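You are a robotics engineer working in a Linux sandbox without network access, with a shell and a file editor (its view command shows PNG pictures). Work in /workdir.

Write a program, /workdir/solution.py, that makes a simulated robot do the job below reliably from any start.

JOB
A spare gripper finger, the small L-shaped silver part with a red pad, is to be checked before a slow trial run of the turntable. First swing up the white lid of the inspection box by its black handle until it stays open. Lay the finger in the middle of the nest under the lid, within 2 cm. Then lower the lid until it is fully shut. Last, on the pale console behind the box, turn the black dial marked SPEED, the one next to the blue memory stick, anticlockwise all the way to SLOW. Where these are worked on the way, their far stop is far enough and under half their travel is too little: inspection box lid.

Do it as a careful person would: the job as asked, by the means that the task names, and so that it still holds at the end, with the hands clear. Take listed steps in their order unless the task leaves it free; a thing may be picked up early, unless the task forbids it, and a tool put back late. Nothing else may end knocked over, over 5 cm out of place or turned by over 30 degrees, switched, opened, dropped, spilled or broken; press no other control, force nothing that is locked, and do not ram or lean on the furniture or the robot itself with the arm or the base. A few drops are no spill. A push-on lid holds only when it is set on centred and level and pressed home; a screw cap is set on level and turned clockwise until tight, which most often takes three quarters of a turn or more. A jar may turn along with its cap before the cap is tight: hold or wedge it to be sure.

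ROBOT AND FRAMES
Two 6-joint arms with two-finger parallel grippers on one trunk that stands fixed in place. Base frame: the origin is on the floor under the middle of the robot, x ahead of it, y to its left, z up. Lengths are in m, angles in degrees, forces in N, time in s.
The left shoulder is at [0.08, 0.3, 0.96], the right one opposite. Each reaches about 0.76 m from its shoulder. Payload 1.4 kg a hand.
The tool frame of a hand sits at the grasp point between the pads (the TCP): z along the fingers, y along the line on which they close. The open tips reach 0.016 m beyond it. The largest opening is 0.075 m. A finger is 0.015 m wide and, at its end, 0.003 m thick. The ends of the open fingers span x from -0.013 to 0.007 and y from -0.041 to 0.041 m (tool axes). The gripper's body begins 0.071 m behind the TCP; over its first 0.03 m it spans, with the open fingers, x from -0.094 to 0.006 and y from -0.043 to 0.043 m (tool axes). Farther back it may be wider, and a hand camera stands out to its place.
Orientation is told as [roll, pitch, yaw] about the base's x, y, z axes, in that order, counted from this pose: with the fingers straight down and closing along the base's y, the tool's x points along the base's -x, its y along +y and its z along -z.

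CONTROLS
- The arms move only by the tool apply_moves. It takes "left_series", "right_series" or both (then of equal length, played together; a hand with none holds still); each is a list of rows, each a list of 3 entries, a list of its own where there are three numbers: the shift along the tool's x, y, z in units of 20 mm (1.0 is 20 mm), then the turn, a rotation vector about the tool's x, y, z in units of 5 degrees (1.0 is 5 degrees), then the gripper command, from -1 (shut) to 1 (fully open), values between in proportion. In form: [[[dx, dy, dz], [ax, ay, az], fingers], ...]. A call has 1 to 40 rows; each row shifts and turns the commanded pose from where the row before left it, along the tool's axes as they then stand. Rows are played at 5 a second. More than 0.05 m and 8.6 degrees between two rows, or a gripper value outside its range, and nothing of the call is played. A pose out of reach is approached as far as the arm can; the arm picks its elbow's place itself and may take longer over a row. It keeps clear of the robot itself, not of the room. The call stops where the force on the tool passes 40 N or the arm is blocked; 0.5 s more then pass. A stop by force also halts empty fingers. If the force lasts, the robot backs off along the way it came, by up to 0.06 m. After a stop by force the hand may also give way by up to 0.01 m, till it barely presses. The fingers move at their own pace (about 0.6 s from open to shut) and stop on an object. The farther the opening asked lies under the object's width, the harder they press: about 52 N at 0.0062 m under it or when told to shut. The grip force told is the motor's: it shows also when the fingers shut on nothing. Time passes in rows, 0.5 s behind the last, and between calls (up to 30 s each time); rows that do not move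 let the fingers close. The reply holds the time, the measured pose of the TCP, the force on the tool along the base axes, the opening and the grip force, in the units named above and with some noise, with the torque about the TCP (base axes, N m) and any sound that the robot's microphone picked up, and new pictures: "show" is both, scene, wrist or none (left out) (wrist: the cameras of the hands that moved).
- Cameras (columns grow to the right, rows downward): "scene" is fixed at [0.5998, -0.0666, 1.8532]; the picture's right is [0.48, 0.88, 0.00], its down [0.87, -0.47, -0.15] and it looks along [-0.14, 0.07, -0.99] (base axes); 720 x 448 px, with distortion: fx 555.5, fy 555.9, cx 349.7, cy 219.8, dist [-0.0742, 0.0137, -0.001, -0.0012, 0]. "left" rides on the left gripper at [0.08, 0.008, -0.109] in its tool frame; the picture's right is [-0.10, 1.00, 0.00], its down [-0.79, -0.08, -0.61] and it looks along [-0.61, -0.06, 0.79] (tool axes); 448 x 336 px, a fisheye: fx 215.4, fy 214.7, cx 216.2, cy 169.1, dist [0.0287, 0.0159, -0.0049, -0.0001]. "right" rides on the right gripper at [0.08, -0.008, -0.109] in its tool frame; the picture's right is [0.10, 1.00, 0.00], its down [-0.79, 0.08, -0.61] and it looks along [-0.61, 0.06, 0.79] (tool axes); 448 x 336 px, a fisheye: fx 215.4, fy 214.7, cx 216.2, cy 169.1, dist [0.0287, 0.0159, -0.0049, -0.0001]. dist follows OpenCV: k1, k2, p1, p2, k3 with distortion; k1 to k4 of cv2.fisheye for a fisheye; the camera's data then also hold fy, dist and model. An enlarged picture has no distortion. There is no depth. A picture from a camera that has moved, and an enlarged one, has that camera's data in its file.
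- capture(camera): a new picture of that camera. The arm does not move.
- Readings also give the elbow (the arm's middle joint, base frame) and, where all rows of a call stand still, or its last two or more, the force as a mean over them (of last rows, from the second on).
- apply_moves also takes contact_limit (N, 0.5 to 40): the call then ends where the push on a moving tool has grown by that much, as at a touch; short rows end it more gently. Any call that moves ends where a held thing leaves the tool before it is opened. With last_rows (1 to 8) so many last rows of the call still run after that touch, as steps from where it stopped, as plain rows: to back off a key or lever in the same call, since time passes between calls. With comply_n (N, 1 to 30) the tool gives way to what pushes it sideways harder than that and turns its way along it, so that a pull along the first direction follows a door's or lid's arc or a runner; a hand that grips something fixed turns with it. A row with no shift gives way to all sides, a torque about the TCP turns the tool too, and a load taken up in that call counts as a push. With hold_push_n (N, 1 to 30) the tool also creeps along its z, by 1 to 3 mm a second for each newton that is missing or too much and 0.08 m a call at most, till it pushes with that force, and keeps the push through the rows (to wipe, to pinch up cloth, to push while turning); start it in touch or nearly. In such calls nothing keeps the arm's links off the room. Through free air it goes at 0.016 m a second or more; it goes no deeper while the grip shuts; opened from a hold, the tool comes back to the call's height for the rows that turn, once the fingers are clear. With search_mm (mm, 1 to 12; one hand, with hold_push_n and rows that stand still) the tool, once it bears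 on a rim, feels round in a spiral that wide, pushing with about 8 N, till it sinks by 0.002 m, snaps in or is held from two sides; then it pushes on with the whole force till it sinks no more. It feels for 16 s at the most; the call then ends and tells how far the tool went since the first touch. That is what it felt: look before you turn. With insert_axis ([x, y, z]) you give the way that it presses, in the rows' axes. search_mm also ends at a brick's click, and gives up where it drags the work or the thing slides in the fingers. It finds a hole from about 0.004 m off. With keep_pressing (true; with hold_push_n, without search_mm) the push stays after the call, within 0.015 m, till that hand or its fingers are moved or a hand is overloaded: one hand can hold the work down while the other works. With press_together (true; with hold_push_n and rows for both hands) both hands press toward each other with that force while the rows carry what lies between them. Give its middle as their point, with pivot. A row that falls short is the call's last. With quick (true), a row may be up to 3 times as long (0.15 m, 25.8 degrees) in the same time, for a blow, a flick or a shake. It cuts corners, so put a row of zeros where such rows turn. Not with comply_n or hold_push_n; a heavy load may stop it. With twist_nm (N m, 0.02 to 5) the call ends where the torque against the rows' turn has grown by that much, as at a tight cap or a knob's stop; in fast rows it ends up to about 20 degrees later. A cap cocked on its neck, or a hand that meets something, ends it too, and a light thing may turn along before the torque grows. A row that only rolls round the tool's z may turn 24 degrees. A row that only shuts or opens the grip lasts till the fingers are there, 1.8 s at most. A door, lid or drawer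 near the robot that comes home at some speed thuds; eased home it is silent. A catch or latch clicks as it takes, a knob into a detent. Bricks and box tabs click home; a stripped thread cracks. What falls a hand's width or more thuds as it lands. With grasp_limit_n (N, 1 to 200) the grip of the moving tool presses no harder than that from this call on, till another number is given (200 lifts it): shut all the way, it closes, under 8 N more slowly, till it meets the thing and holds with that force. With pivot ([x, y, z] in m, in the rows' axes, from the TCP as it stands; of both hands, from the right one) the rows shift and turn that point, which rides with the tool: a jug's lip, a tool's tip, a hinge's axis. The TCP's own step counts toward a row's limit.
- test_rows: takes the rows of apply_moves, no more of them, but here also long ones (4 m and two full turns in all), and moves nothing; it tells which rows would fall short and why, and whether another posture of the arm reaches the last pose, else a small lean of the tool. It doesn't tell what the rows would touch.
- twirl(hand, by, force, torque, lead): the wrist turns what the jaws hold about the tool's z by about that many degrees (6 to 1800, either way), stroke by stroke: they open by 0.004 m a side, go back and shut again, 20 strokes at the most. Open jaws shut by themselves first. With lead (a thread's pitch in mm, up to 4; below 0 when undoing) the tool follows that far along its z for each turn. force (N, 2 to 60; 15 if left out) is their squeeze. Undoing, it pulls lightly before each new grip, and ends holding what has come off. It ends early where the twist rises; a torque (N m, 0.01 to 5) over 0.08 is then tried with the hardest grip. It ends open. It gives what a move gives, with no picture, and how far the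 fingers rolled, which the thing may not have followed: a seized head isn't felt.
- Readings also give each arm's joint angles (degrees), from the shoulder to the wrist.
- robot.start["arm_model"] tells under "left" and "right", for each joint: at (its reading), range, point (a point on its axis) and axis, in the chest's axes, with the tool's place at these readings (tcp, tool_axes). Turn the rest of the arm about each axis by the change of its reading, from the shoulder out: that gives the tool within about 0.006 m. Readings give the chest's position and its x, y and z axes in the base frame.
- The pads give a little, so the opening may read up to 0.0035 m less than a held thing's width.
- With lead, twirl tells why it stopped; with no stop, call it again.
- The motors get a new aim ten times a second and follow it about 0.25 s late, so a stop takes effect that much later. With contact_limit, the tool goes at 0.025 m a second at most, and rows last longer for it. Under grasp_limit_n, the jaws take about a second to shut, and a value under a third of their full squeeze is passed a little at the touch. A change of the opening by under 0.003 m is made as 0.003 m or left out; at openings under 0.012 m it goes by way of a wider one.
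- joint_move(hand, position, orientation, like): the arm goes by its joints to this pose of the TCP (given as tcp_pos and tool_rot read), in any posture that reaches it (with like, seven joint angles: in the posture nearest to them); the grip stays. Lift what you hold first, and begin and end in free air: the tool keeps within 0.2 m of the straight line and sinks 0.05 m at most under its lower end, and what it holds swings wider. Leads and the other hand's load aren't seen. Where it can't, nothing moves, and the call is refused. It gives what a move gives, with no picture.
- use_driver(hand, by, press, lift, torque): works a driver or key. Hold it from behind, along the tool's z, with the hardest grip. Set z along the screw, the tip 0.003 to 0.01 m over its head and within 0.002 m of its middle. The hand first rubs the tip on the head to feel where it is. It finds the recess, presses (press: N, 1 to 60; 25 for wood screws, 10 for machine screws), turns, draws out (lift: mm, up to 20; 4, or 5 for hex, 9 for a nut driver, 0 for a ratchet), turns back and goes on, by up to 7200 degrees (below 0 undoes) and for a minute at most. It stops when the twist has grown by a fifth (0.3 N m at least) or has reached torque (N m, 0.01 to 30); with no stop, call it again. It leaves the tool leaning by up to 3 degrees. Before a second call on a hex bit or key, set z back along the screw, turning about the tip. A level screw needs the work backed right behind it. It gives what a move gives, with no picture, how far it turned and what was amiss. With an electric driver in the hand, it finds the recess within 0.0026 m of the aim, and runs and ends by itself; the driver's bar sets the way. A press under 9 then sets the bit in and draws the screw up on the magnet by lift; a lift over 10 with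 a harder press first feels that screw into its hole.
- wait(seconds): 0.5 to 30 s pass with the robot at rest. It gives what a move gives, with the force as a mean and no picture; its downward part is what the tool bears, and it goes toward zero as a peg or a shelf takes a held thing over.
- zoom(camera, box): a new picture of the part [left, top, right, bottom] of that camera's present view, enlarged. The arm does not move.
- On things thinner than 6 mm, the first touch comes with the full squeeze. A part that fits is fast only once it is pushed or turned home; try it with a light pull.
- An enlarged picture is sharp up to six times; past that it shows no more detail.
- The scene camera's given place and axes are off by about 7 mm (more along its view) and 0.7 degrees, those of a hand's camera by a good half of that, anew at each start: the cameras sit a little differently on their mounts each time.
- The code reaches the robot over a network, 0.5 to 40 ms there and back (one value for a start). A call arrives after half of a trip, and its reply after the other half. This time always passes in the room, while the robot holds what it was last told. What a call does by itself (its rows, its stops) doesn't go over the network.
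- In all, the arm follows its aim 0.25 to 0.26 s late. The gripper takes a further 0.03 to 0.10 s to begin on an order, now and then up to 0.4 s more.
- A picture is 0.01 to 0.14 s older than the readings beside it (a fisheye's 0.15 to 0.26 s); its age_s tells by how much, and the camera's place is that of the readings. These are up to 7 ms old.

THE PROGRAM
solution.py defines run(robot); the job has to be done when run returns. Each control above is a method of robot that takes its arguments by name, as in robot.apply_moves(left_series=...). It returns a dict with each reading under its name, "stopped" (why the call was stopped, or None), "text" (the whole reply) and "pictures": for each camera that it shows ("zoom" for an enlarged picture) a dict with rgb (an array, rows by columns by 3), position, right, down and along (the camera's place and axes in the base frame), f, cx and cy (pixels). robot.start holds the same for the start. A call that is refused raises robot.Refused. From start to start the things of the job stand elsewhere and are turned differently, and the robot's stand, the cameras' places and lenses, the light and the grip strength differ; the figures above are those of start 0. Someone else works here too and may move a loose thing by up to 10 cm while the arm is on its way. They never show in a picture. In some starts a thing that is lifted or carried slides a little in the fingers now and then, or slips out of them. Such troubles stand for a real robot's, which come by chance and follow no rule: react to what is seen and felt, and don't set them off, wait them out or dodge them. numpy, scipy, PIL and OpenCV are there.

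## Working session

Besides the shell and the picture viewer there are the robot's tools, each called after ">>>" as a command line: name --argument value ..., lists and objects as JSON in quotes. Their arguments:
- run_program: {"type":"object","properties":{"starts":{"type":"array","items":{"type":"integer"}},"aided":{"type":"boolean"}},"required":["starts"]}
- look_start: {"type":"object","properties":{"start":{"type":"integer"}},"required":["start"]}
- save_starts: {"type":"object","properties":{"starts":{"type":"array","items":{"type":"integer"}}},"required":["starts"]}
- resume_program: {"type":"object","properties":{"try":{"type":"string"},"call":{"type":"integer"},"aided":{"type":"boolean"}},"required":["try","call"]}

Start 0 reads:
clock: 0.0
left_tcp_pos: [0.3979, 0.299, 0.8856]
left_tool_rot: [0.3, -0.2, -0.7]
left_ft_force: [-0.4, 0.3, 0.4]
left_wrist_torque: [0.04, 0.01, 0.05]
left_opening: 0.0751
left_grasp_force: 0.0
left_joint angles: [0.4, 26.7, 0.0, 93.2, 59.9, 90.3, -0.3]
left_elbow: [0.1992, 0.299, 1.1962]
right_tcp_pos: [0.3064, -0.2977, 0.8844]
right_tool_rot: [0.4, -0.2, 0.6]
right_ft_force: [0.7, -0.1, 0.5]
right_wrist_torque: [-0.01, 0.04, 0.0]
right_opening: 0.0751
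right_grasp_force: 0.0
right_joint angles: [0.3, 7.9, 0.0, 118.3, 53.5, 89.6, -0.3]
right_elbow: [0.1161, -0.2999, 1.2209]
chest position: [0.0, 0.0001, 0.96]
chest axes: [[1.0, 0.0, 0.0], [0.0, 1.0, 0.0], [0.0, 0.0, 1.0]]
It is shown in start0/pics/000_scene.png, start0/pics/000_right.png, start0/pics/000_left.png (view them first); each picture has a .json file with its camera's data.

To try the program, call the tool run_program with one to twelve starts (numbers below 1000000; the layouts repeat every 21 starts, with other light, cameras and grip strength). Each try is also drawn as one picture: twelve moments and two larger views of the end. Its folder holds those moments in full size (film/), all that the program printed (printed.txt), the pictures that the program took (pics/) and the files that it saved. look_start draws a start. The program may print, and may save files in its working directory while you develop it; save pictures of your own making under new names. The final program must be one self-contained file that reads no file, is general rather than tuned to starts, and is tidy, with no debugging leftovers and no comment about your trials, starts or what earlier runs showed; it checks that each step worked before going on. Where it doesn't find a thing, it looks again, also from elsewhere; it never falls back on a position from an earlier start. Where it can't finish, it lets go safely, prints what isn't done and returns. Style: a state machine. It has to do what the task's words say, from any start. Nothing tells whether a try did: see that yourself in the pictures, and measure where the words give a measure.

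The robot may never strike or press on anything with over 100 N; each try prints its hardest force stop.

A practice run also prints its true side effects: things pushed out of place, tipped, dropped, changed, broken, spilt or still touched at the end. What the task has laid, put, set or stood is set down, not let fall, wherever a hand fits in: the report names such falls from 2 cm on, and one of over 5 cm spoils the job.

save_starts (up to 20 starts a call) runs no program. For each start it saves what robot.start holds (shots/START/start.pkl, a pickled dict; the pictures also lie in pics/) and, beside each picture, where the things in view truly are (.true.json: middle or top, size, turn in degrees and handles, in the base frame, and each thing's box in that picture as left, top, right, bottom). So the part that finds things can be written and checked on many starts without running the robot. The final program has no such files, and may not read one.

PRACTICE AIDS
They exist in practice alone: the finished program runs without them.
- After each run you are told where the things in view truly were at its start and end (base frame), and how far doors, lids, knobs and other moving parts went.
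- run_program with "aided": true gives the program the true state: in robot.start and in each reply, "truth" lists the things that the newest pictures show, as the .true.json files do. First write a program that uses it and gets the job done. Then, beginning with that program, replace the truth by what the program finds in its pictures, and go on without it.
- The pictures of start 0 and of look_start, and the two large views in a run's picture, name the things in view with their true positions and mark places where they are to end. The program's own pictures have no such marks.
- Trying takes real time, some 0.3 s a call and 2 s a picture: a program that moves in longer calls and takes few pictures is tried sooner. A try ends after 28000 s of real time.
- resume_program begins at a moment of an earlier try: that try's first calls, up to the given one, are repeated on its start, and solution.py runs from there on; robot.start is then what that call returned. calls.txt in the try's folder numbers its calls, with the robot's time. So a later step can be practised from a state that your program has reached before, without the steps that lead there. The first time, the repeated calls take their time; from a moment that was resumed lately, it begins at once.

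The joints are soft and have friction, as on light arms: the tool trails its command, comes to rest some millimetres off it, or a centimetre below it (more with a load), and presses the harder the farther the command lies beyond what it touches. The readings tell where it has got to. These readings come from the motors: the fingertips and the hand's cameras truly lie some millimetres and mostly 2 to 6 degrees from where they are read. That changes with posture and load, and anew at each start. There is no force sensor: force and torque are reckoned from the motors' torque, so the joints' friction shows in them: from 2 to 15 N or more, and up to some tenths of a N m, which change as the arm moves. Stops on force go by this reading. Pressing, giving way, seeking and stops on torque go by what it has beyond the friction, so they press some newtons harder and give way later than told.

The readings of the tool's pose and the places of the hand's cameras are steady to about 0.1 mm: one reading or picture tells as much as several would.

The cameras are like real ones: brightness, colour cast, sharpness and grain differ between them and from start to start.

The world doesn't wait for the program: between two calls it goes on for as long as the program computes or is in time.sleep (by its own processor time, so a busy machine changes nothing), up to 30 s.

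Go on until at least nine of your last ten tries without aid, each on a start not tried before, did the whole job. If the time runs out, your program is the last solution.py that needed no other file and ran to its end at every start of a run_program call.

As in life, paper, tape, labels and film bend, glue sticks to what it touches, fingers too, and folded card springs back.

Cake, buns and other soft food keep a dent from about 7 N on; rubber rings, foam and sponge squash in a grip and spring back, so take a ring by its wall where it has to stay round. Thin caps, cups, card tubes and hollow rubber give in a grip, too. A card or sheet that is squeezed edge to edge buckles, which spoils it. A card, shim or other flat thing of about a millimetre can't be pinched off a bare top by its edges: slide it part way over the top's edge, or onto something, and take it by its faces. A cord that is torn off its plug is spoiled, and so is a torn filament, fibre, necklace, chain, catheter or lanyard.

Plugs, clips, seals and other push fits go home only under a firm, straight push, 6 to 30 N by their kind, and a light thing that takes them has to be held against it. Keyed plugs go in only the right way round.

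```bash
cd /workdir; ls -laR . | head -50; cat start0/pics/*.json; nproc; free -g; python3 -V; pip list 2>/dev/null
```

```text
.:
total 16
drwxr-xr-x  4 agent agent 4096 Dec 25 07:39 .
drwxr-xr-x 22 root  root  4096 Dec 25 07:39 ..
drwxr-xr-x  2 agent agent 4096 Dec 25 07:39 pics
drwxr-xr-x  3 agent agent 4096 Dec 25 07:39 start0

./pics:
total 8
drwxr-xr-x 2 agent agent 4096 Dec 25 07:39 .
drwxr-xr-x 4 agent agent 4096 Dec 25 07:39 ..

./start0:
total 12
drwxr-xr-x 3 agent agent 4096 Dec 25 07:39 .
drwxr-xr-x 4 agent agent 4096 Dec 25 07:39 ..
drwxr-xr-x 2 agent agent 4096 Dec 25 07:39 pics

./start0/pics:
total 956
drwxr-xr-x 2 agent agent   4096 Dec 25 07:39 .
drwxr-xr-x 3 agent agent   4096 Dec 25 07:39 ..
-rw-r--r-- 1 agent agent    274 Jan  1  1970 000_left.json
-rw-r--r-- 1 agent agent 226534 Jan  1  1970 000_left.png
-rw-r--r-- 1 agent agent    276 Jan  1  1970 000_right.json
-rw-r--r-- 1 agent agent 226885 Jan  1  1970 000_right.png
-rw-r--r-- 1 agent agent    276 Jan  1  1970 000_scene.json
-rw-r--r-- 1 agent agent 499690 Jan  1  1970 000_scene.png
{"position": [0.3177, 0.3056, 0.9948], "right": [0.1091, 0.994, 0.0062], "down": [0.7834, -0.0898, 0.615], "along": [0.6118, -0.0622, -0.7886], "f": 215.4, "cx": 216.2, "cy": 169.1, "fy": 214.7, "dist": [0.0287, 0.0159, -0.0049, -0.0001], "model": "fisheye", "age_s": 0.239}{"position": [0.2264, -0.3069, 0.9925], "right": [-0.1077, 0.9941, 0.0063], "down": [0.7832, 0.0809, 0.6166], "along": [0.6124, 0.0713, -0.7873], "f": 215.4, "cx": 216.2, "cy": 169.1, "fy": 214.7, "dist": [0.0287, 0.0159, -0.0049, -0.0001], "model": "fisheye", "age_s": 0.211}{"position": [0.5998, -0.0666, 1.8532], "right": [0.4807, 0.8769, 0.0], "down": [0.8664, -0.4749, -0.1544], "along": [-0.1354, 0.0742, -0.988], "f": 555.5, "cx": 349.7, "cy":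 219.8, "fy": 555.9, "dist": [-0.0742, 0.0137, -0.001, -0.0012, 0], "model": "radial", "age_s": 0.083}2
               total        used        free      shared  buff/cache   available
Mem:               3           0           3           0           0           3
Swap:              0           0           0
Python 3.13.15
```

View /workdir/start0/pics/000_scene.png

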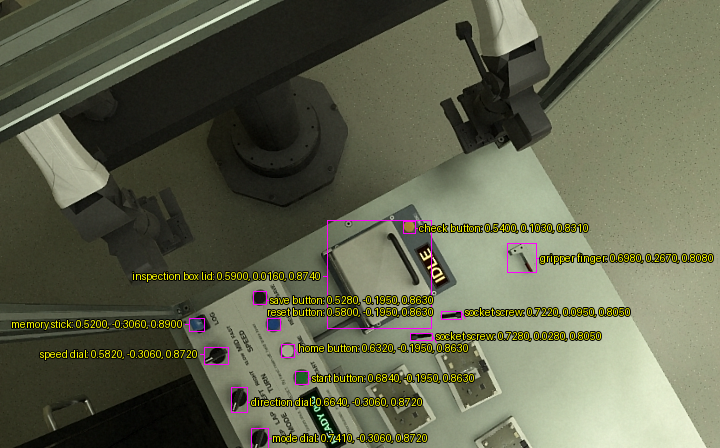

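View /workdir/start0/pics/000_right.png

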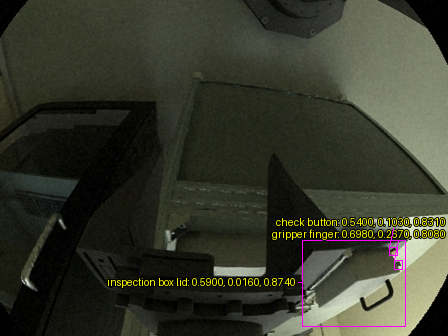

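View /workdir/start0/pics/000_left.png

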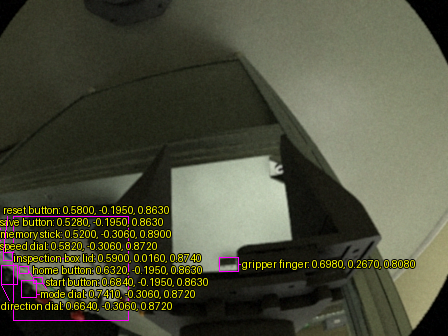

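>>> save_starts --starts '[0,1,2,3,4,5,6,7,8,9,10,11,12,13,14,15,16,17,18,19]'

```text
shots/0: start.pkl, pics/000_scene.true.json, pics/000_right.true.json, pics/000_left.true.json
shots/1: start.pkl, pics/000_scene.true.json, pics/000_right.true.json, pics/000_left.true.json
shots/2: start.pkl, pics/000_scene.true.json, pics/000_right.true.json, pics/000_left.true.json
shots/3: start.pkl, pics/000_scene.true.json, pics/000_right.true.json, pics/000_left.true.json
shots/4: start.pkl, pics/000_scene.true.json, pics/000_right.true.json, pics/000_left.true.json
shots/5: start.pkl, pics/000_scene.true.json, pics/000_right.true.json, pics/000_left.true.json
shots/6: start.pkl, pics/000_scene.true.json, pics/000_right.true.json, pics/000_left.true.json
shots/7: start.pkl, pics/000_scene.true.json, pics/000_right.true.json, pics/000_left.true.json
shots/8: start.pkl, pics/000_scene.true.json, pics/000_right.true.json, pics/000_left.true.json
shots/9: start.pkl, pics/000_scene.true.json, pics/000_right.true.json, pics/000_left.true.json
shots/10: start.pkl, pics/000_scene.true.json, pics/000_right.true.json, pics/000_left.true.json
shots/11: start.pkl, pics/000_scene.true.json, pics/000_right.true.json, pics/000_left.true.json
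shots/12: start.pkl, pics/000_scene.true.json, pics/000_right.true.json, pics/000_left.true.json
shots/13: start.pkl, pics/000_scene.true.json, pics/000_right.true.json, pics/000_left.true.json
shots/14: start.pkl, pics/000_scene.true.json, pics/000_right.true.json, pics/000_left.true.json
shots/15: start.pkl, pics/000_scene.true.json, pics/000_right.true.json, pics/000_left.true.json
shots/16: start.pkl, pics/000_scene.true.json, pics/000_right.true.json, pics/000_left.true.json
shots/17: start.pkl, pics/000_scene.true.json, pics/000_right.true.json, pics/000_left.true.json
shots/18: start.pkl, pics/000_scene.true.json, pics/000_right.true.json, pics/000_left.true.json
shots/19: start.pkl, pics/000_scene.true.json, pics/000_right.true.json, pics/000_left.true.json
```

>>> look_start --start 1

```text
clock: 0.0
left_tcp_pos: [0.3978, 0.2993, 0.8855]
left_tool_rot: [-0.5, -0.3, -0.2]
left_ft_force: [0.5, 0.9, 0.6]
left_wrist_torque: [0.0, 0.04, 0.02]
left_opening: 0.0749
left_grasp_force: 0.1
left_joint angles: [-0.1, 26.6, 0.0, 93.2, 59.9, 89.5, -0.3]
left_elbow: [0.1981, 0.3002, 1.1959]
right_tcp_pos: [0.3063, -0.298, 0.8847]
right_tool_rot: [0.4, -0.2, 0.6]
right_ft_force: [-0.4, 0.2, 0.4]
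right_wrist_torque: [0.0, 0.03, 0.02]
right_opening: 0.0749
right_grasp_force: 0.1
right_joint angles: [0.3, 7.9, 0.0, 118.3, 53.6, 89.6, -0.3]
right_elbow: [0.1158, -0.3, 1.2209]
chest position: [0.0001, -0.0, 0.9603]
chest axes: [[1.0, 0.0, 0.0], [0.0, 1.0, 0.0], [0.0, 0.0, 1.0]]
pictures: runs/002_start1/pics/000_scene.png, runs/002_start1/pics/000_right.png, runs/002_start1/pics/000_left.png
```

>>> save_starts --starts '[20,21,22,23,24,25,26,27,28,29,30,31,32,33,34,35,36,37,38,39]'

```text
shots/20: start.pkl, pics/000_scene.true.json, pics/000_right.true.json, pics/000_left.true.json
shots/21: start.pkl, pics/000_scene.true.json, pics/000_right.true.json, pics/000_left.true.json
shots/22: start.pkl, pics/000_scene.true.json, pics/000_right.true.json, pics/000_left.true.json
shots/23: start.pkl, pics/000_scene.true.json, pics/000_right.true.json, pics/000_left.true.json
shots/24: start.pkl, pics/000_scene.true.json, pics/000_right.true.json, pics/000_left.true.json
shots/25: start.pkl, pics/000_scene.true.json, pics/000_right.true.json, pics/000_left.true.json
shots/26: start.pkl, pics/000_scene.true.json, pics/000_right.true.json, pics/000_left.true.json
shots/27: start.pkl, pics/000_scene.true.json, pics/000_right.true.json, pics/000_left.true.json
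shots/28: start.pkl, pics/000_scene.true.json, pics/000_right.true.json, pics/000_left.true.json
shots/29: start.pkl, pics/000_scene.true.json, pics/000_right.true.json, pics/000_left.true.json
shots/30: start.pkl, pics/000_scene.true.json, pics/000_right.true.json, pics/000_left.true.json
shots/31: start.pkl, pics/000_scene.true.json, pics/000_right.true.json, pics/000_left.true.json
shots/32: start.pkl, pics/000_scene.true.json, pics/000_right.true.json, pics/000_left.true.json
shots/33: start.pkl, pics/000_scene.true.json, pics/000_right.true.json, pics/000_left.true.json
shots/34: start.pkl, pics/000_scene.true.json, pics/000_right.true.json, pics/000_left.true.json
shots/35: start.pkl, pics/000_scene.true.json, pics/000_right.true.json, pics/000_left.true.json
shots/36: start.pkl, pics/000_scene.true.json, pics/000_right.true.json, pics/000_left.true.json
shots/37: start.pkl, pics/000_scene.true.json, pics/000_right.true.json, pics/000_left.true.json
shots/38: start.pkl, pics/000_scene.true.json, pics/000_right.true.json, pics/000_left.true.json
shots/39: start.pkl, pics/000_scene.true.json, pics/000_right.true.json, pics/000_left.true.json
```

```bash
cd /workdir; mkdir -p tools view; cat > tools/summ.py <<'E'
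import pickle,json,numpy as np,sys
from PIL import Image, ImageDraw
for s in range(40):
    d=pickle.load(open(f'shots/{s}/start.pkl','rb'))
    T={}
    for c in ['scene','left','right']:
        for t in json.load(open(f'shots/{s}/pics/000_{c}.true.json'))['things']:
            T.setdefault(t['name'],t)
    print(s,'cam',d['scene']['position'],d['scene']['along'],d['scene']['rgb'].shape,round(d['scene']['f']),'L',d['left_tcp_pos'],'R',d['right_tcp_pos'],d['chest position'])
    l=T.get('inspection box lid',{})
    print('    lid',l.get('centre'),l.get('handles'),l.get('axis'),l.get('pivot'),l.get('shut_open'))
    l=T.get('gripper finger',{})
    print('    fin',l.get('centre'),l.get('size'),l.get('yaw'),l.get('tilt'),l.get('foot_top_z'))
    l=T.get('speed dial',{})
    print('    dial',l.get('centre'),l.get('now'),l.get('shut_open'),'stick',T.get('memory stick',{}).get('centre'),T.get('memory stick',{}).get('yaw'))
E
python3 tools/summ.py
python3 - <<'E'
import pickle
from PIL import Image, ImageDraw
for k in range(0,24,6):
    W=Image.new('RGB',(1440,448*3))
    for i in range(6):
        d=pickle.load(open(f'/workdir/shots/{k+i}/start.pkl','rb'))
        im=Image.fromarray(d['scene']['rgb']); ImageDraw.Draw(im).text((5,5),str(k+i),fill='red')
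        W.paste(im,((i%2)*720,(i//2)*448))
    W.save(f'/workdir/view/m{k}.png')
E
```

```text
Traceback (most recent call last):
  File "/workdir/tools/summ.py", line 9, in <module>
    print(s,'cam',d['scene']['position'],d['scene']['along'],d['scene']['rgb'].shape,round(d['scene']['f']),'L',d['left_tcp_pos'],'R',d['right_tcp_pos'],d['chest position'])
                  ~^^^^^^^^^
KeyError: 'scene'
Traceback (most recent call last):
  File "<stdin>", line 7, in <module>
KeyError: 'scene'
```

```bash
cd /workdir; sed -i "s/d\['scene'\]/d['pictures']['scene']/g" tools/summ.py; python3 tools/summ.py
python3 - <<'E'
import pickle
from PIL import Image, ImageDraw
for k in range(0,24,6):
    W=Image.new('RGB',(1440,448*3))
    for i in range(6):
        d=pickle.load(open(f'/workdir/shots/{k+i}/start.pkl','rb'))
        im=Image.fromarray(d['pictures']['scene']['rgb']); ImageDraw.Draw(im).text((5,5),str(k+i),fill='red')
        W.paste(im,((i%2)*720,(i//2)*448))
    W.save(f'/workdir/view/m{k}.png')
E
```

```text
0 cam [ 0.5998 -0.0666  1.8532] [-0.1354  0.0742 -0.988 ] (448, 720, 3) 556 L [0.3979, 0.299, 0.8856] R [0.3064, -0.2977, 0.8844] [0.0, 0.0001, 0.96]
    lid [0.59, 0.016, 0.874] [[0.59, 0.055, 0.921]] [1.0, 0.0, 0.0] [0.59, -0.051, 0.837] [0.0, 95.0]
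    fin [0.698, 0.267, 0.808] [0.03, 0.055, 0.016] -90.0 0 [0.8, 0.816]
    dial [0.582, -0.306, 0.872] 50.0 [0.0, 100.0] stick [0.52, -0.306, 0.89] -180.0
1 cam [0.3346 0.1082 1.7976] [ 0.2324 -0.133  -0.9635] (448, 720, 3) 527 L [0.3978, 0.2993, 0.8855] R [0.3063, -0.298, 0.8847] [0.0001, -0.0, 0.9603]
    lid [0.59, 0.016, 0.874] [[0.59, 0.055, 0.921]] [1.0, 0.0, 0.0] [0.59, -0.051, 0.837] [0.0, 95.0]
    fin [0.611, 0.195, 0.808] [0.03, 0.055, 0.016] -90.0 0 [0.8, 0.816]
    dial [0.582, -0.306, 0.872] 50.0 [0.0, 100.0] stick [0.52, -0.306, 0.89] -180.0
2 cam [0.2315 0.1577 2.2001] [ 0.2756 -0.1107 -0.9549] (448, 720, 3) 578 L [0.3937, 0.3007, 0.8895] R [0.3069, -0.3018, 0.8843] [0.0001, -0.0, 0.96]
    lid [0.64, 0.116, 0.874] [[0.64, 0.155, 0.921]] [1.0, 0.0, 0.0] [0.64, 0.049, 0.837] [0.0, 95.0]
    fin [0.721, 0.332, 0.808] [0.03, 0.055, 0.016] -90.0 0 [0.8, 0.816]
    dial [0.632, -0.206, 0.872] 50.0 [0.0, 100.0] stick [0.57, -0.206, 0.89] -180.0
3 cam [0.2142 0.1045 1.7714] [ 0.3307 -0.1641 -0.9294] (448, 720, 3) 554 L [0.3975, 0.2991, 0.8851] R [0.307, -0.3003, 0.8844] [-0.0001, 0.0, 0.96]
    lid [0.59, 0.066, 0.874] [[0.59, 0.105, 0.921]] [1.0, 0.0, 0.0] [0.59, -0.001, 0.837] [0.0, 95.0]
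    fin [0.591, 0.228, 0.808] [0.03, 0.055, 0.016] -90.0 0 [0.8, 0.816]
    dial [0.582, -0.256, 0.872] 50.0 [0.0, 100.0] stick [0.52, -0.256, 0.89] -180.0
4 cam [0.2779 0.0331 1.83  ] [ 0.2633 -0.0018 -0.9647] (448, 720, 3) 578 L [0.3965, 0.301, 0.8855] R [0.3062, -0.3027, 0.8844] [-0.0002, -0.0001, 0.9601]
    lid [0.59, 0.066, 0.874] [[0.59, 0.105, 0.921]] [1.0, 0.0, 0.0] [0.59, -0.001, 0.837] [0.0, 95.0]
    fin [0.592, 0.317, 0.808] [0.03, 0.055, 0.016] -90.0 0 [0.8, 0.816]
    dial [0.582, -0.256, 0.872] 50.0 [0.0, 100.0] stick [0.52, -0.256, 0.89] -180.0
5 cam [0.5664 0.109  1.8502] [-0.0243 -0.1496 -0.9884] (448, 720, 3) 425 L [0.3972, 0.3004, 0.8852] R [0.3085, -0.298, 0.8847] [0.0003, -0.0, 0.9598]
    lid [0.59, 0.066, 0.874] [[0.59, 0.105, 0.921]] [1.0, 0.0, 0.0] [0.59, -0.001, 0.837] [0.0, 95.0]
    fin [0.716, 0.263, 0.808] [0.03, 0.055, 0.016] -90.0 0 [0.8, 0.816]
    dial [0.582, -0.256, 0.872] 50.0 [0.0, 100.0] stick [0.52, -0.256, 0.89] -180.0
6 cam [ 0.0602 -0.1227  2.0859] [ 0.3665  0.0748 -0.9274] (448, 720, 3) 578 L [0.3943, 0.2998, 0.887] R [0.3083, -0.2997, 0.8843] [0.0, -0.0, 0.96]
    lid [0.59, 0.016, 0.874] [[0.59, 0.055, 0.921]] [1.0, 0.0, 0.0] [0.59, -0.051, 0.837] [0.0, 95.0]
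    fin [0.664, 0.235, 0.808] [0.03, 0.055, 0.016] -90.0 0 [0.8, 0.816]
    dial [0.582, -0.306, 0.872] 50.0 [0.0, 100.0] stick [0.52, -0.306, 0.89] -180.0
7 cam [0.2496 0.1773 1.7746] [ 0.3234 -0.2154 -0.9214] (448, 720, 3) 493 L [0.3961, 0.2991, 0.8891] R [0.308, -0.3027, 0.8843] [-0.0, -0.0002, 0.9598]
    lid [0.64, 0.066, 0.874] [[0.64, 0.105, 0.921]] [1.0, 0.0, 0.0] [0.64, -0.001, 0.837] [0.0, 95.0]
    fin [0.64, 0.256, 0.808] [0.03, 0.055, 0.016] -90.0 0 [0.8, 0.816]
    dial [0.632, -0.256, 0.872] 50.0 [0.0, 100.0] stick [0.57, -0.256, 0.89] -180.0
8 cam [0.5027 0.1025 1.8805] [ 0.0582 -0.0346 -0.9977] (448, 720, 3) 578 L [0.3967, 0.3002, 0.8862] R [0.3064, -0.3025, 0.8845] [-0.0, 0.0001, 0.9601]
    lid [0.59, 0.066, 0.874] [[0.59, 0.105, 0.921]] [1.0, 0.0, 0.0] [0.59, -0.001, 0.837] [0.0, 95.0]
    fin [0.745, 0.294, 0.808] [0.03, 0.055, 0.016] -90.0 0 [0.8, 0.816]
    dial [0.582, -0.256, 0.872] 50.0 [0.0, 100.0] stick [0.52, -0.256, 0.89] -180.0
9 cam [ 0.5972 -0.0786  1.8557] [-0.019   0.1727 -0.9848] (448, 720, 3) 396 L [0.3967, 0.3008, 0.8874] R [0.3037, -0.2998, 0.8849] [0.0001, 0.0001, 0.9598]
    lid [0.59, 0.066, 0.874] [[0.59, 0.105, 0.921]] [1.0, 0.0, 0.0] [0.59, -0.001, 0.837] [0.0, 95.0]
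    fin [0.727, 0.263, 0.808] [0.03, 0.055, 0.016] -90.0 0 [0.8, 0.816]
    dial [0.582, -0.256, 0.872] 50.0 [0.0, 100.0] stick [0.52, -0.256, 0.89] -180.0
10 cam [0.4462 0.0815 2.1784] [ 0.0489 -0.0493 -0.9976] (448, 720, 3) 578 L [0.3994, 0.2989, 0.8853] R [0.3067, -0.3023, 0.8846] [-0.0001, -0.0001, 0.9601]
    lid [0.59, 0.066, 0.874] [[0.59, 0.105, 0.921]] [1.0, 0.0, 0.0] [0.59, -0.001, 0.837] [0.0, 95.0]
    fin [0.648, 0.247, 0.808] [0.03, 0.055, 0.016] -90.0 0 [0.8, 0.816]
    dial [0.582, -0.256, 0.872] 50.0 [0.0, 100.0] stick [0.52, -0.256, 0.89] -180.0
11 cam [ 0.2112 -0.1285  1.7801] [ 0.3222  0.1287 -0.9379] (448, 720, 3) 511 L [0.3994, 0.3005, 0.8845] R [0.3081, -0.3, 0.8843] [0.0, -0.0001, 0.96]
    lid [0.59, 0.066, 0.874] [[0.59, 0.105, 0.921]] [1.0, 0.0, 0.0] [0.59, -0.001, 0.837] [0.0, 95.0]
    fin [0.638, 0.263, 0.808] [0.03, 0.055, 0.016] -90.0 0 [0.8, 0.816]
    dial [0.582, -0.256, 0.872] 50.0 [0.0, 100.0] stick [0.52, -0.256, 0.89] -180.0
12 cam [ 0.0595 -0.1562  2.0857] [ 0.3615  0.0988 -0.9271] (448, 720, 3) 578 L [0.3987, 0.299, 0.885] R [0.3059, -0.3025, 0.8844] [0.0002, -0.0002, 0.9601]
    lid [0.59, 0.016, 0.874] [[0.59, 0.055, 0.921]] [1.0, 0.0, 0.0] [0.59, -0.051, 0.837] [0.0, 95.0]
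    fin [0.653, 0.235, 0.808] [0.03, 0.055, 0.016] -90.0 0 [0.8, 0.816]
    dial [0.582, -0.306, 0.872] 50.0 [0.0, 100.0] stick [0.52, -0.306, 0.89] -180.0
13 cam [0.1757 0.0228 1.8042] [ 0.3817 -0.0294 -0.9238] (448, 720, 3) 578 L [0.3938, 0.303, 0.8928] R [0.3073, -0.3028, 0.8844] [0.0001, 0.0, 0.96]
    lid [0.59, 0.066, 0.874] [[0.59, 0.105, 0.921]] [1.0, 0.0, 0.0] [0.59, -0.001, 0.837] [0.0, 95.0]
    fin [0.626, 0.303, 0.808] [0.03, 0.055, 0.016] -90.0 0 [0.8, 0.816]
    dial [0.582, -0.256, 0.872] 50.0 [0.0, 100.0] stick [0.52, -0.256, 0.89] -180.0
14 cam [ 0.5796 -0.1795  1.862 ] [-0.0695  0.2274 -0.9713] (448, 720, 3) 578 L [0.3978, 0.301, 0.8854] R [0.3077, -0.3002, 0.8846] [-0.0001, 0.0001, 0.9601]
    lid [0.59, 0.116, 0.874] [[0.59, 0.155, 0.921]] [1.0, 0.0, 0.0] [0.59, 0.049, 0.837] [0.0, 95.0]
    fin [0.735, 0.292, 0.808] [0.03, 0.055, 0.016] -90.0 0 [0.8, 0.816]
    dial [0.582, -0.206, 0.872] 50.0 [0.0, 100.0] stick [0.52, -0.206, 0.89] -180.0
15 cam [0.0981 0.1042 2.0995] [ 0.3402 -0.1204 -0.9326] (448, 720, 3) 578 L [0.3957, 0.3003, 0.885] R [0.307, -0.2981, 0.8845] [0.0001, -0.0001, 0.96]
    lid [0.59, 0.016, 0.874] [[0.59, 0.055, 0.921]] [1.0, 0.0, 0.0] [0.59, -0.051, 0.837] [0.0, 95.0]
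    fin [0.608, 0.204, 0.808] [0.03, 0.055, 0.016] -90.0 0 [0.8, 0.816]
    dial [0.582, -0.306, 0.872] 50.0 [0.0, 100.0] stick [0.52, -0.306, 0.89] -180.0
16 cam [0.2289 0.0742 1.791 ] [ 0.3558 -0.0861 -0.9306] (448, 720, 3) 578 L [0.3974, 0.2974, 0.8857] R [0.307, -0.3005, 0.8847] [0.0, -0.0, 0.96]
    lid [0.64, 0.116, 0.874] [[0.64, 0.155, 0.921]] [1.0, 0.0, 0.0] [0.64, 0.049, 0.837] [0.0, 95.0]
    fin [0.642, 0.271, 0.808] [0.03, 0.055, 0.016] -90.0 0 [0.8, 0.816]
    dial [0.632, -0.206, 0.872] 50.0 [0.0, 100.0] stick [0.57, -0.206, 0.89] -180.0
17 cam [0.2847 0.1456 2.0007] [ 0.0857  0.0986 -0.9914] (448, 720, 3) 457 L [0.1898, 0.627, 0.8899] R [0.3973, -0.2995, 0.8844] [-0.0, 0.0002, 0.96]
    lid [0.37, 0.535, 0.874] [[0.343, 0.562, 0.921]] [0.71, 0.71, 0.0] [0.418, 0.487, 0.837] [0.0, 95.0]
    fin [0.354, 0.723, 0.808] [0.03, 0.055, 0.016] -45.0 0 [0.8, 0.816]
    dial [0.593, 0.301, 0.872] 50.0 [0.0, 100.0] stick None None
18 cam [ 0.6225 -0.167   1.8303] [-0.1123  0.1727 -0.9786] (448, 720, 3) 578 L [0.399, 0.2992, 0.8871] R [0.3026, -0.3005, 0.8904] [-0.0002, 0.0, 0.96]
    lid [0.59, 0.066, 0.874] [[0.59, 0.105, 0.921]] [1.0, 0.0, 0.0] [0.59, -0.001, 0.837] [0.0, 95.0]
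    fin [0.737, 0.24, 0.808] [0.03, 0.055, 0.016] -90.0 0 [0.8, 0.816]
    dial [0.582, -0.256, 0.872] 50.0 [0.0, 100.0] stick [0.52, -0.256, 0.89] -180.0
19 cam [0.1843 0.1446 1.809 ] [ 0.3951 -0.1254 -0.9101] (448, 720, 3) 578 L [0.3972, 0.2996, 0.8851] R [0.3068, -0.2975, 0.8845] [0.0, -0.0, 0.9599]
    lid [0.64, 0.116, 0.874] [[0.64, 0.155, 0.921]] [1.0, 0.0, 0.0] [0.64, 0.049, 0.837] [0.0, 95.0]
    fin [0.686, 0.327, 0.808] [0.03, 0.055, 0.016] -90.0 0 [0.8, 0.816]
    dial [0.632, -0.206, 0.872] 50.0 [0.0, 100.0] stick [0.57, -0.206, 0.89] -180.0
20 cam [ 0.2228 -0.0439  1.7874] [ 0.3634  0.0053 -0.9316] (448, 720, 3) 578 L [0.3965, 0.2973, 0.8853] R [0.3068, -0.2982, 0.8845] [0.0002, -0.0002, 0.96]
    lid [0.59, 0.016, 0.874] [[0.59, 0.055, 0.921]] [1.0, 0.0, 0.0] [0.59, -0.051, 0.837] [0.0, 95.0]
    fin [0.744, 0.193, 0.808] [0.03, 0.055, 0.016] -90.0 0 [0.8, 0.816]
    dial [0.582, -0.306, 0.872] 50.0 [0.0, 100.0] stick [0.52, -0.306, 0.89] -180.0
21 cam [0.5788 0.0044 1.8573] [-0.0971 -0.0402 -0.9945] (448, 720, 3) 443 L [0.3979, 0.299, 0.8853] R [0.3062, -0.2999, 0.8844] [-0.0, 0.0002, 0.9599]
    lid [0.59, 0.016, 0.874] [[0.59, 0.055, 0.921]] [1.0, 0.0, 0.0] [0.59, -0.051, 0.837] [0.0, 95.0]
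    fin [0.698, 0.267, 0.808] [0.03, 0.055, 0.016] -90.0 0 [0.8, 0.816]
    dial [0.582, -0.306, 0.872] 50.0 [0.0, 100.0] stick [0.52, -0.306, 0.89] -180.0
22 cam [0.1952 0.0766 1.7631] [ 0.373  -0.1357 -0.9179] (448, 720, 3) 578 L [0.3983, 0.3002, 0.8859] R [0.3064, -0.298, 0.8845] [0.0001, 0.0001, 0.9599]
    lid [0.59, 0.016, 0.874] [[0.59, 0.055, 0.921]] [1.0, 0.0, 0.0] [0.59, -0.051, 0.837] [0.0, 95.0]
    fin [0.611, 0.195, 0.808] [0.03, 0.055, 0.016] -90.0 0 [0.8, 0.816]
    dial [0.582, -0.306, 0.872] 50.0 [0.0, 100.0] stick [0.52, -0.306, 0.89] -180.0
23 cam [ 0.3101 -0.1433  1.8493] [ 0.2839  0.1917 -0.9395] (448, 720, 3) 488 L [0.3935, 0.3007, 0.8894] R [0.3067, -0.2992, 0.8841] [0.0001, 0.0, 0.9601]
    lid [0.64, 0.116, 0.874] [[0.64, 0.155, 0.921]] [1.0, 0.0, 0.0] [0.64, 0.049, 0.837] [0.0, 95.0]
    fin [0.721, 0.332, 0.808] [0.03, 0.055, 0.016] -90.0 0 [0.8, 0.816]
    dial [0.632, -0.206, 0.872] 50.0 [0.0, 100.0] stick [0.57, -0.206, 0.89] -180.0
24 cam [0.1516 0.0257 2.1256] [ 0.2894 -0.0458 -0.9561] (448, 720, 3) 578 L [0.3974, 0.2992, 0.8852] R [0.3068, -0.3003, 0.8846] [0.0001, -0.0, 0.96]
    lid [0.59, 0.066, 0.874] [[0.59, 0.105, 0.921]] [1.0, 0.0, 0.0] [0.59, -0.001, 0.837] [0.0, 95.0]
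    fin [0.591, 0.228, 0.808] [0.03, 0.055, 0.016] -90.0 0 [0.8, 0.816]
    dial [0.582, -0.256, 0.872] 50.0 [0.0, 100.0] stick [0.52, -0.256, 0.89] -180.0
25 cam [1.7550e-01 5.0000e-04 1.7966e+00] [ 0.361   0.0255 -0.9322] (448, 720, 3) 578 L [0.3967, 0.3009, 0.8845] R [0.3061, -0.3, 0.8841] [0.0, -0.0002, 0.9601]
    lid [0.59, 0.066, 0.874] [[0.59, 0.105, 0.921]] [1.0, 0.0, 0.0] [0.59, -0.001, 0.837] [0.0, 95.0]
    fin [0.592, 0.317, 0.808] [0.03, 0.055, 0.016] -90.0 0 [0.8, 0.816]
    dial [0.582, -0.256, 0.872] 50.0 [0.0, 100.0] stick [0.52, -0.256, 0.89] -180.0
26 cam [0.1928 0.0165 1.7911] [ 0.3799 -0.0461 -0.9239] (448, 720, 3) 578 L [0.3977, 0.3003, 0.8849] R [0.3084, -0.3004, 0.8848] [-0.0001, -0.0001, 0.96]
    lid [0.59, 0.066, 0.874] [[0.59, 0.105, 0.921]] [1.0, 0.0, 0.0] [0.59, -0.001, 0.837] [0.0, 95.0]
    fin [0.716, 0.263, 0.808] [0.03, 0.055, 0.016] -90.0 0 [0.8, 0.816]
    dial [0.582, -0.256, 0.872] 50.0 [0.0, 100.0] stick [0.52, -0.256, 0.89] -180.0
27 cam [ 0.3419 -0.0663  1.8142] [ 0.2287  0.032  -0.973 ] (448, 720, 3) 578 L [0.3935, 0.3014, 0.8895] R [0.3087, -0.3024, 0.8849] [-0.0001, 0.0001, 0.96]
    lid [0.59, 0.016, 0.874] [[0.59, 0.055, 0.921]] [1.0, 0.0, 0.0] [0.59, -0.051, 0.837] [0.0, 95.0]
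    fin [0.664, 0.235, 0.808] [0.03, 0.055, 0.016] -90.0 0 [0.8, 0.816]
    dial [0.582, -0.306, 0.872] 50.0 [0.0, 100.0] stick [0.52, -0.306, 0.89] -180.0
28 cam [0.1721 0.1334 2.1311] [ 0.2929 -0.1233 -0.9482] (448, 720, 3) 578 L [0.3954, 0.3018, 0.8894] R [0.3081, -0.3029, 0.8845] [0.0002, -0.0, 0.9599]
    lid [0.64, 0.066, 0.874] [[0.64, 0.105, 0.921]] [1.0, 0.0, 0.0] [0.64, -0.001, 0.837] [0.0, 95.0]
    fin [0.64, 0.256, 0.808] [0.03, 0.055, 0.016] -90.0 0 [0.8, 0.816]
    dial [0.632, -0.256, 0.872] 50.0 [0.0, 100.0] stick [0.57, -0.256, 0.89] -180.0
29 cam [0.2571 0.0229 1.8392] [ 0.3343 -0.0121 -0.9424] (448, 720, 3) 578 L [0.3965, 0.3006, 0.8856] R [0.3067, -0.3007, 0.8844] [0.0, -0.0002, 0.9599]
    lid [0.59, 0.066, 0.874] [[0.59, 0.105, 0.921]] [1.0, 0.0, 0.0] [0.59, -0.001, 0.837] [0.0, 95.0]
    fin [0.745, 0.294, 0.808] [0.03, 0.055, 0.016] -90.0 0 [0.8, 0.816]
    dial [0.582, -0.256, 0.872] 50.0 [0.0, 100.0] stick [0.52, -0.256, 0.89] -180.0
30 cam [0.1906 0.0671 1.791 ] [ 0.3701 -0.0958 -0.924 ] (448, 720, 3) 578 L [0.3961, 0.2984, 0.8867] R [0.304, -0.3016, 0.8846] [0.0001, 0.0001, 0.9598]
    lid [0.59, 0.066, 0.874] [[0.59, 0.105, 0.921]] [1.0, 0.0, 0.0] [0.59, -0.001, 0.837] [0.0, 95.0]
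    fin [0.727, 0.263, 0.808] [0.03, 0.055, 0.016] -90.0 0 [0.8, 0.816]
    dial [0.582, -0.256, 0.872] 50.0 [0.0, 100.0] stick [0.52, -0.256, 0.89] -180.0
31 cam [ 0.1911 -0.0946  1.7686] [ 0.3518  0.0871 -0.932 ] (448, 720, 3) 548 L [0.3997, 0.2988, 0.8856] R [0.3065, -0.2998, 0.8842] [-0.0001, -0.0001, 0.9602]
    lid [0.59, 0.066, 0.874] [[0.59, 0.105, 0.921]] [1.0, 0.0, 0.0] [0.59, -0.001, 0.837] [0.0, 95.0]
    fin [0.648, 0.247, 0.808] [0.03, 0.055, 0.016] -90.0 0 [0.8, 0.816]
    dial [0.582, -0.256, 0.872] 50.0 [0.0, 100.0] stick [0.52, -0.256, 0.89] -180.0
32 cam [ 2.1610e-01 -1.0000e-04  1.7931e+00] [ 0.3415 -0.0227 -0.9396] (448, 720, 3) 578 L [0.399, 0.3031, 0.886] R [0.3081, -0.3029, 0.8847] [-0.0001, -0.0, 0.9599]
    lid [0.59, 0.066, 0.874] [[0.59, 0.105, 0.921]] [1.0, 0.0, 0.0] [0.59, -0.001, 0.837] [0.0, 95.0]
    fin [0.638, 0.263, 0.808] [0.03, 0.055, 0.016] -90.0 0 [0.8, 0.816]
    dial [0.582, -0.256, 0.872] 50.0 [0.0, 100.0] stick [0.52, -0.256, 0.89] -180.0
33 cam [0.3685 0.0761 1.8173] [ 0.2029 -0.0729 -0.9765] (448, 720, 3) 578 L [0.4006, 0.3003, 0.8864] R [0.3061, -0.3026, 0.8843] [0.0, 0.0, 0.96]
    lid [0.59, 0.016, 0.874] [[0.59, 0.055, 0.921]] [1.0, 0.0, 0.0] [0.59, -0.051, 0.837] [0.0, 95.0]
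    fin [0.653, 0.235, 0.808] [0.03, 0.055, 0.016] -90.0 0 [0.8, 0.816]
    dial [0.582, -0.306, 0.872] 50.0 [0.0, 100.0] stick [0.52, -0.306, 0.89] -180.0
34 cam [ 0.2062 -0.1248  1.8016] [ 0.3139  0.1396 -0.9391] (448, 720, 3) 506 L [0.393, 0.2989, 0.8913] R [0.3071, -0.2979, 0.8844] [0.0001, 0.0001, 0.9601]
    lid [0.59, 0.066, 0.874] [[0.59, 0.105, 0.921]] [1.0, 0.0, 0.0] [0.59, -0.001, 0.837] [0.0, 95.0]
    fin [0.626, 0.303, 0.808] [0.03, 0.055, 0.016] -90.0 0 [0.8, 0.816]
    dial [0.582, -0.256, 0.872] 50.0 [0.0, 100.0] stick [0.52, -0.256, 0.89] -180.0
35 cam [ 0.2598 -0.0095  1.8369] [ 0.3066  0.0205 -0.9516] (448, 720, 3) 578 L [0.3977, 0.2965, 0.8855] R [0.3085, -0.2998, 0.8848] [0.0001, -0.0, 0.96]
    lid [0.59, 0.116, 0.874] [[0.59, 0.155, 0.921]] [1.0, 0.0, 0.0] [0.59, 0.049, 0.837] [0.0, 95.0]
    fin [0.735, 0.292, 0.808] [0.03, 0.055, 0.016] -90.0 0 [0.8, 0.816]
    dial [0.582, -0.206, 0.872] 50.0 [0.0, 100.0] stick [0.52, -0.206, 0.89] -180.0
36 cam [0.0644 0.1111 2.0864] [ 0.3684 -0.1266 -0.921 ] (448, 720, 3) 578 L [0.3956, 0.3003, 0.8848] R [0.307, -0.2981, 0.8846] [-0.0, -0.0002, 0.96]
    lid [0.59, 0.016, 0.874] [[0.59, 0.055, 0.921]] [1.0, 0.0, 0.0] [0.59, -0.051, 0.837] [0.0, 95.0]
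    fin [0.608, 0.204, 0.808] [0.03, 0.055, 0.016] -90.0 0 [0.8, 0.816]
    dial [0.582, -0.306, 0.872] 50.0 [0.0, 100.0] stick [0.52, -0.306, 0.89] -180.0
37 cam [ 0.3435 -0.0043  1.8233] [ 0.2434  0.0197 -0.9697] (448, 720, 3) 578 L [0.3975, 0.3031, 0.8857] R [0.307, -0.3002, 0.8844] [0.0001, 0.0, 0.9601]
    lid [0.64, 0.116, 0.874] [[0.64, 0.155, 0.921]] [1.0, 0.0, 0.0] [0.64, 0.049, 0.837] [0.0, 95.0]
    fin [0.642, 0.271, 0.808] [0.03, 0.055, 0.016] -90.0 0 [0.8, 0.816]
    dial [0.632, -0.206, 0.872] 50.0 [0.0, 100.0] stick [0.57, -0.206, 0.89] -180.0
38 cam [0.0831 0.246  1.9675] [ 0.3396  0.0202 -0.9403] (448, 720, 3) 538 L [0.1888, 0.6269, 0.8914] R [0.3974, -0.3024, 0.8845] [0.0001, -0.0, 0.96]
    lid [0.37, 0.535, 0.874] [[0.343, 0.562, 0.921]] [0.71, 0.71, 0.0] [0.418, 0.487, 0.837] [0.0, 95.0]
    fin [0.354, 0.723, 0.808] [0.03, 0.055, 0.016] -45.0 0 [0.8, 0.816]
    dial [0.593, 0.301, 0.872] 50.0 [0.0, 100.0] stick None None
39 cam [ 0.1441 -0.0178  2.1382] [ 0.3174  0.0099 -0.9482] (448, 720, 3) 578 L [0.3991, 0.3033, 0.8873] R [0.3043, -0.3032, 0.8916] [-0.0, -0.0001, 0.9599]
    lid [0.59, 0.066, 0.874] [[0.59, 0.105, 0.921]] [1.0, 0.0, 0.0] [0.59, -0.001, 0.837] [0.0, 95.0]
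    fin [0.737, 0.24, 0.808] [0.03, 0.055, 0.016] -90.0 0 [0.8, 0.816]
    dial [0.582, -0.256, 0.872] 50.0 [0.0, 100.0] stick [0.52, -0.256, 0.89] -180.0
```

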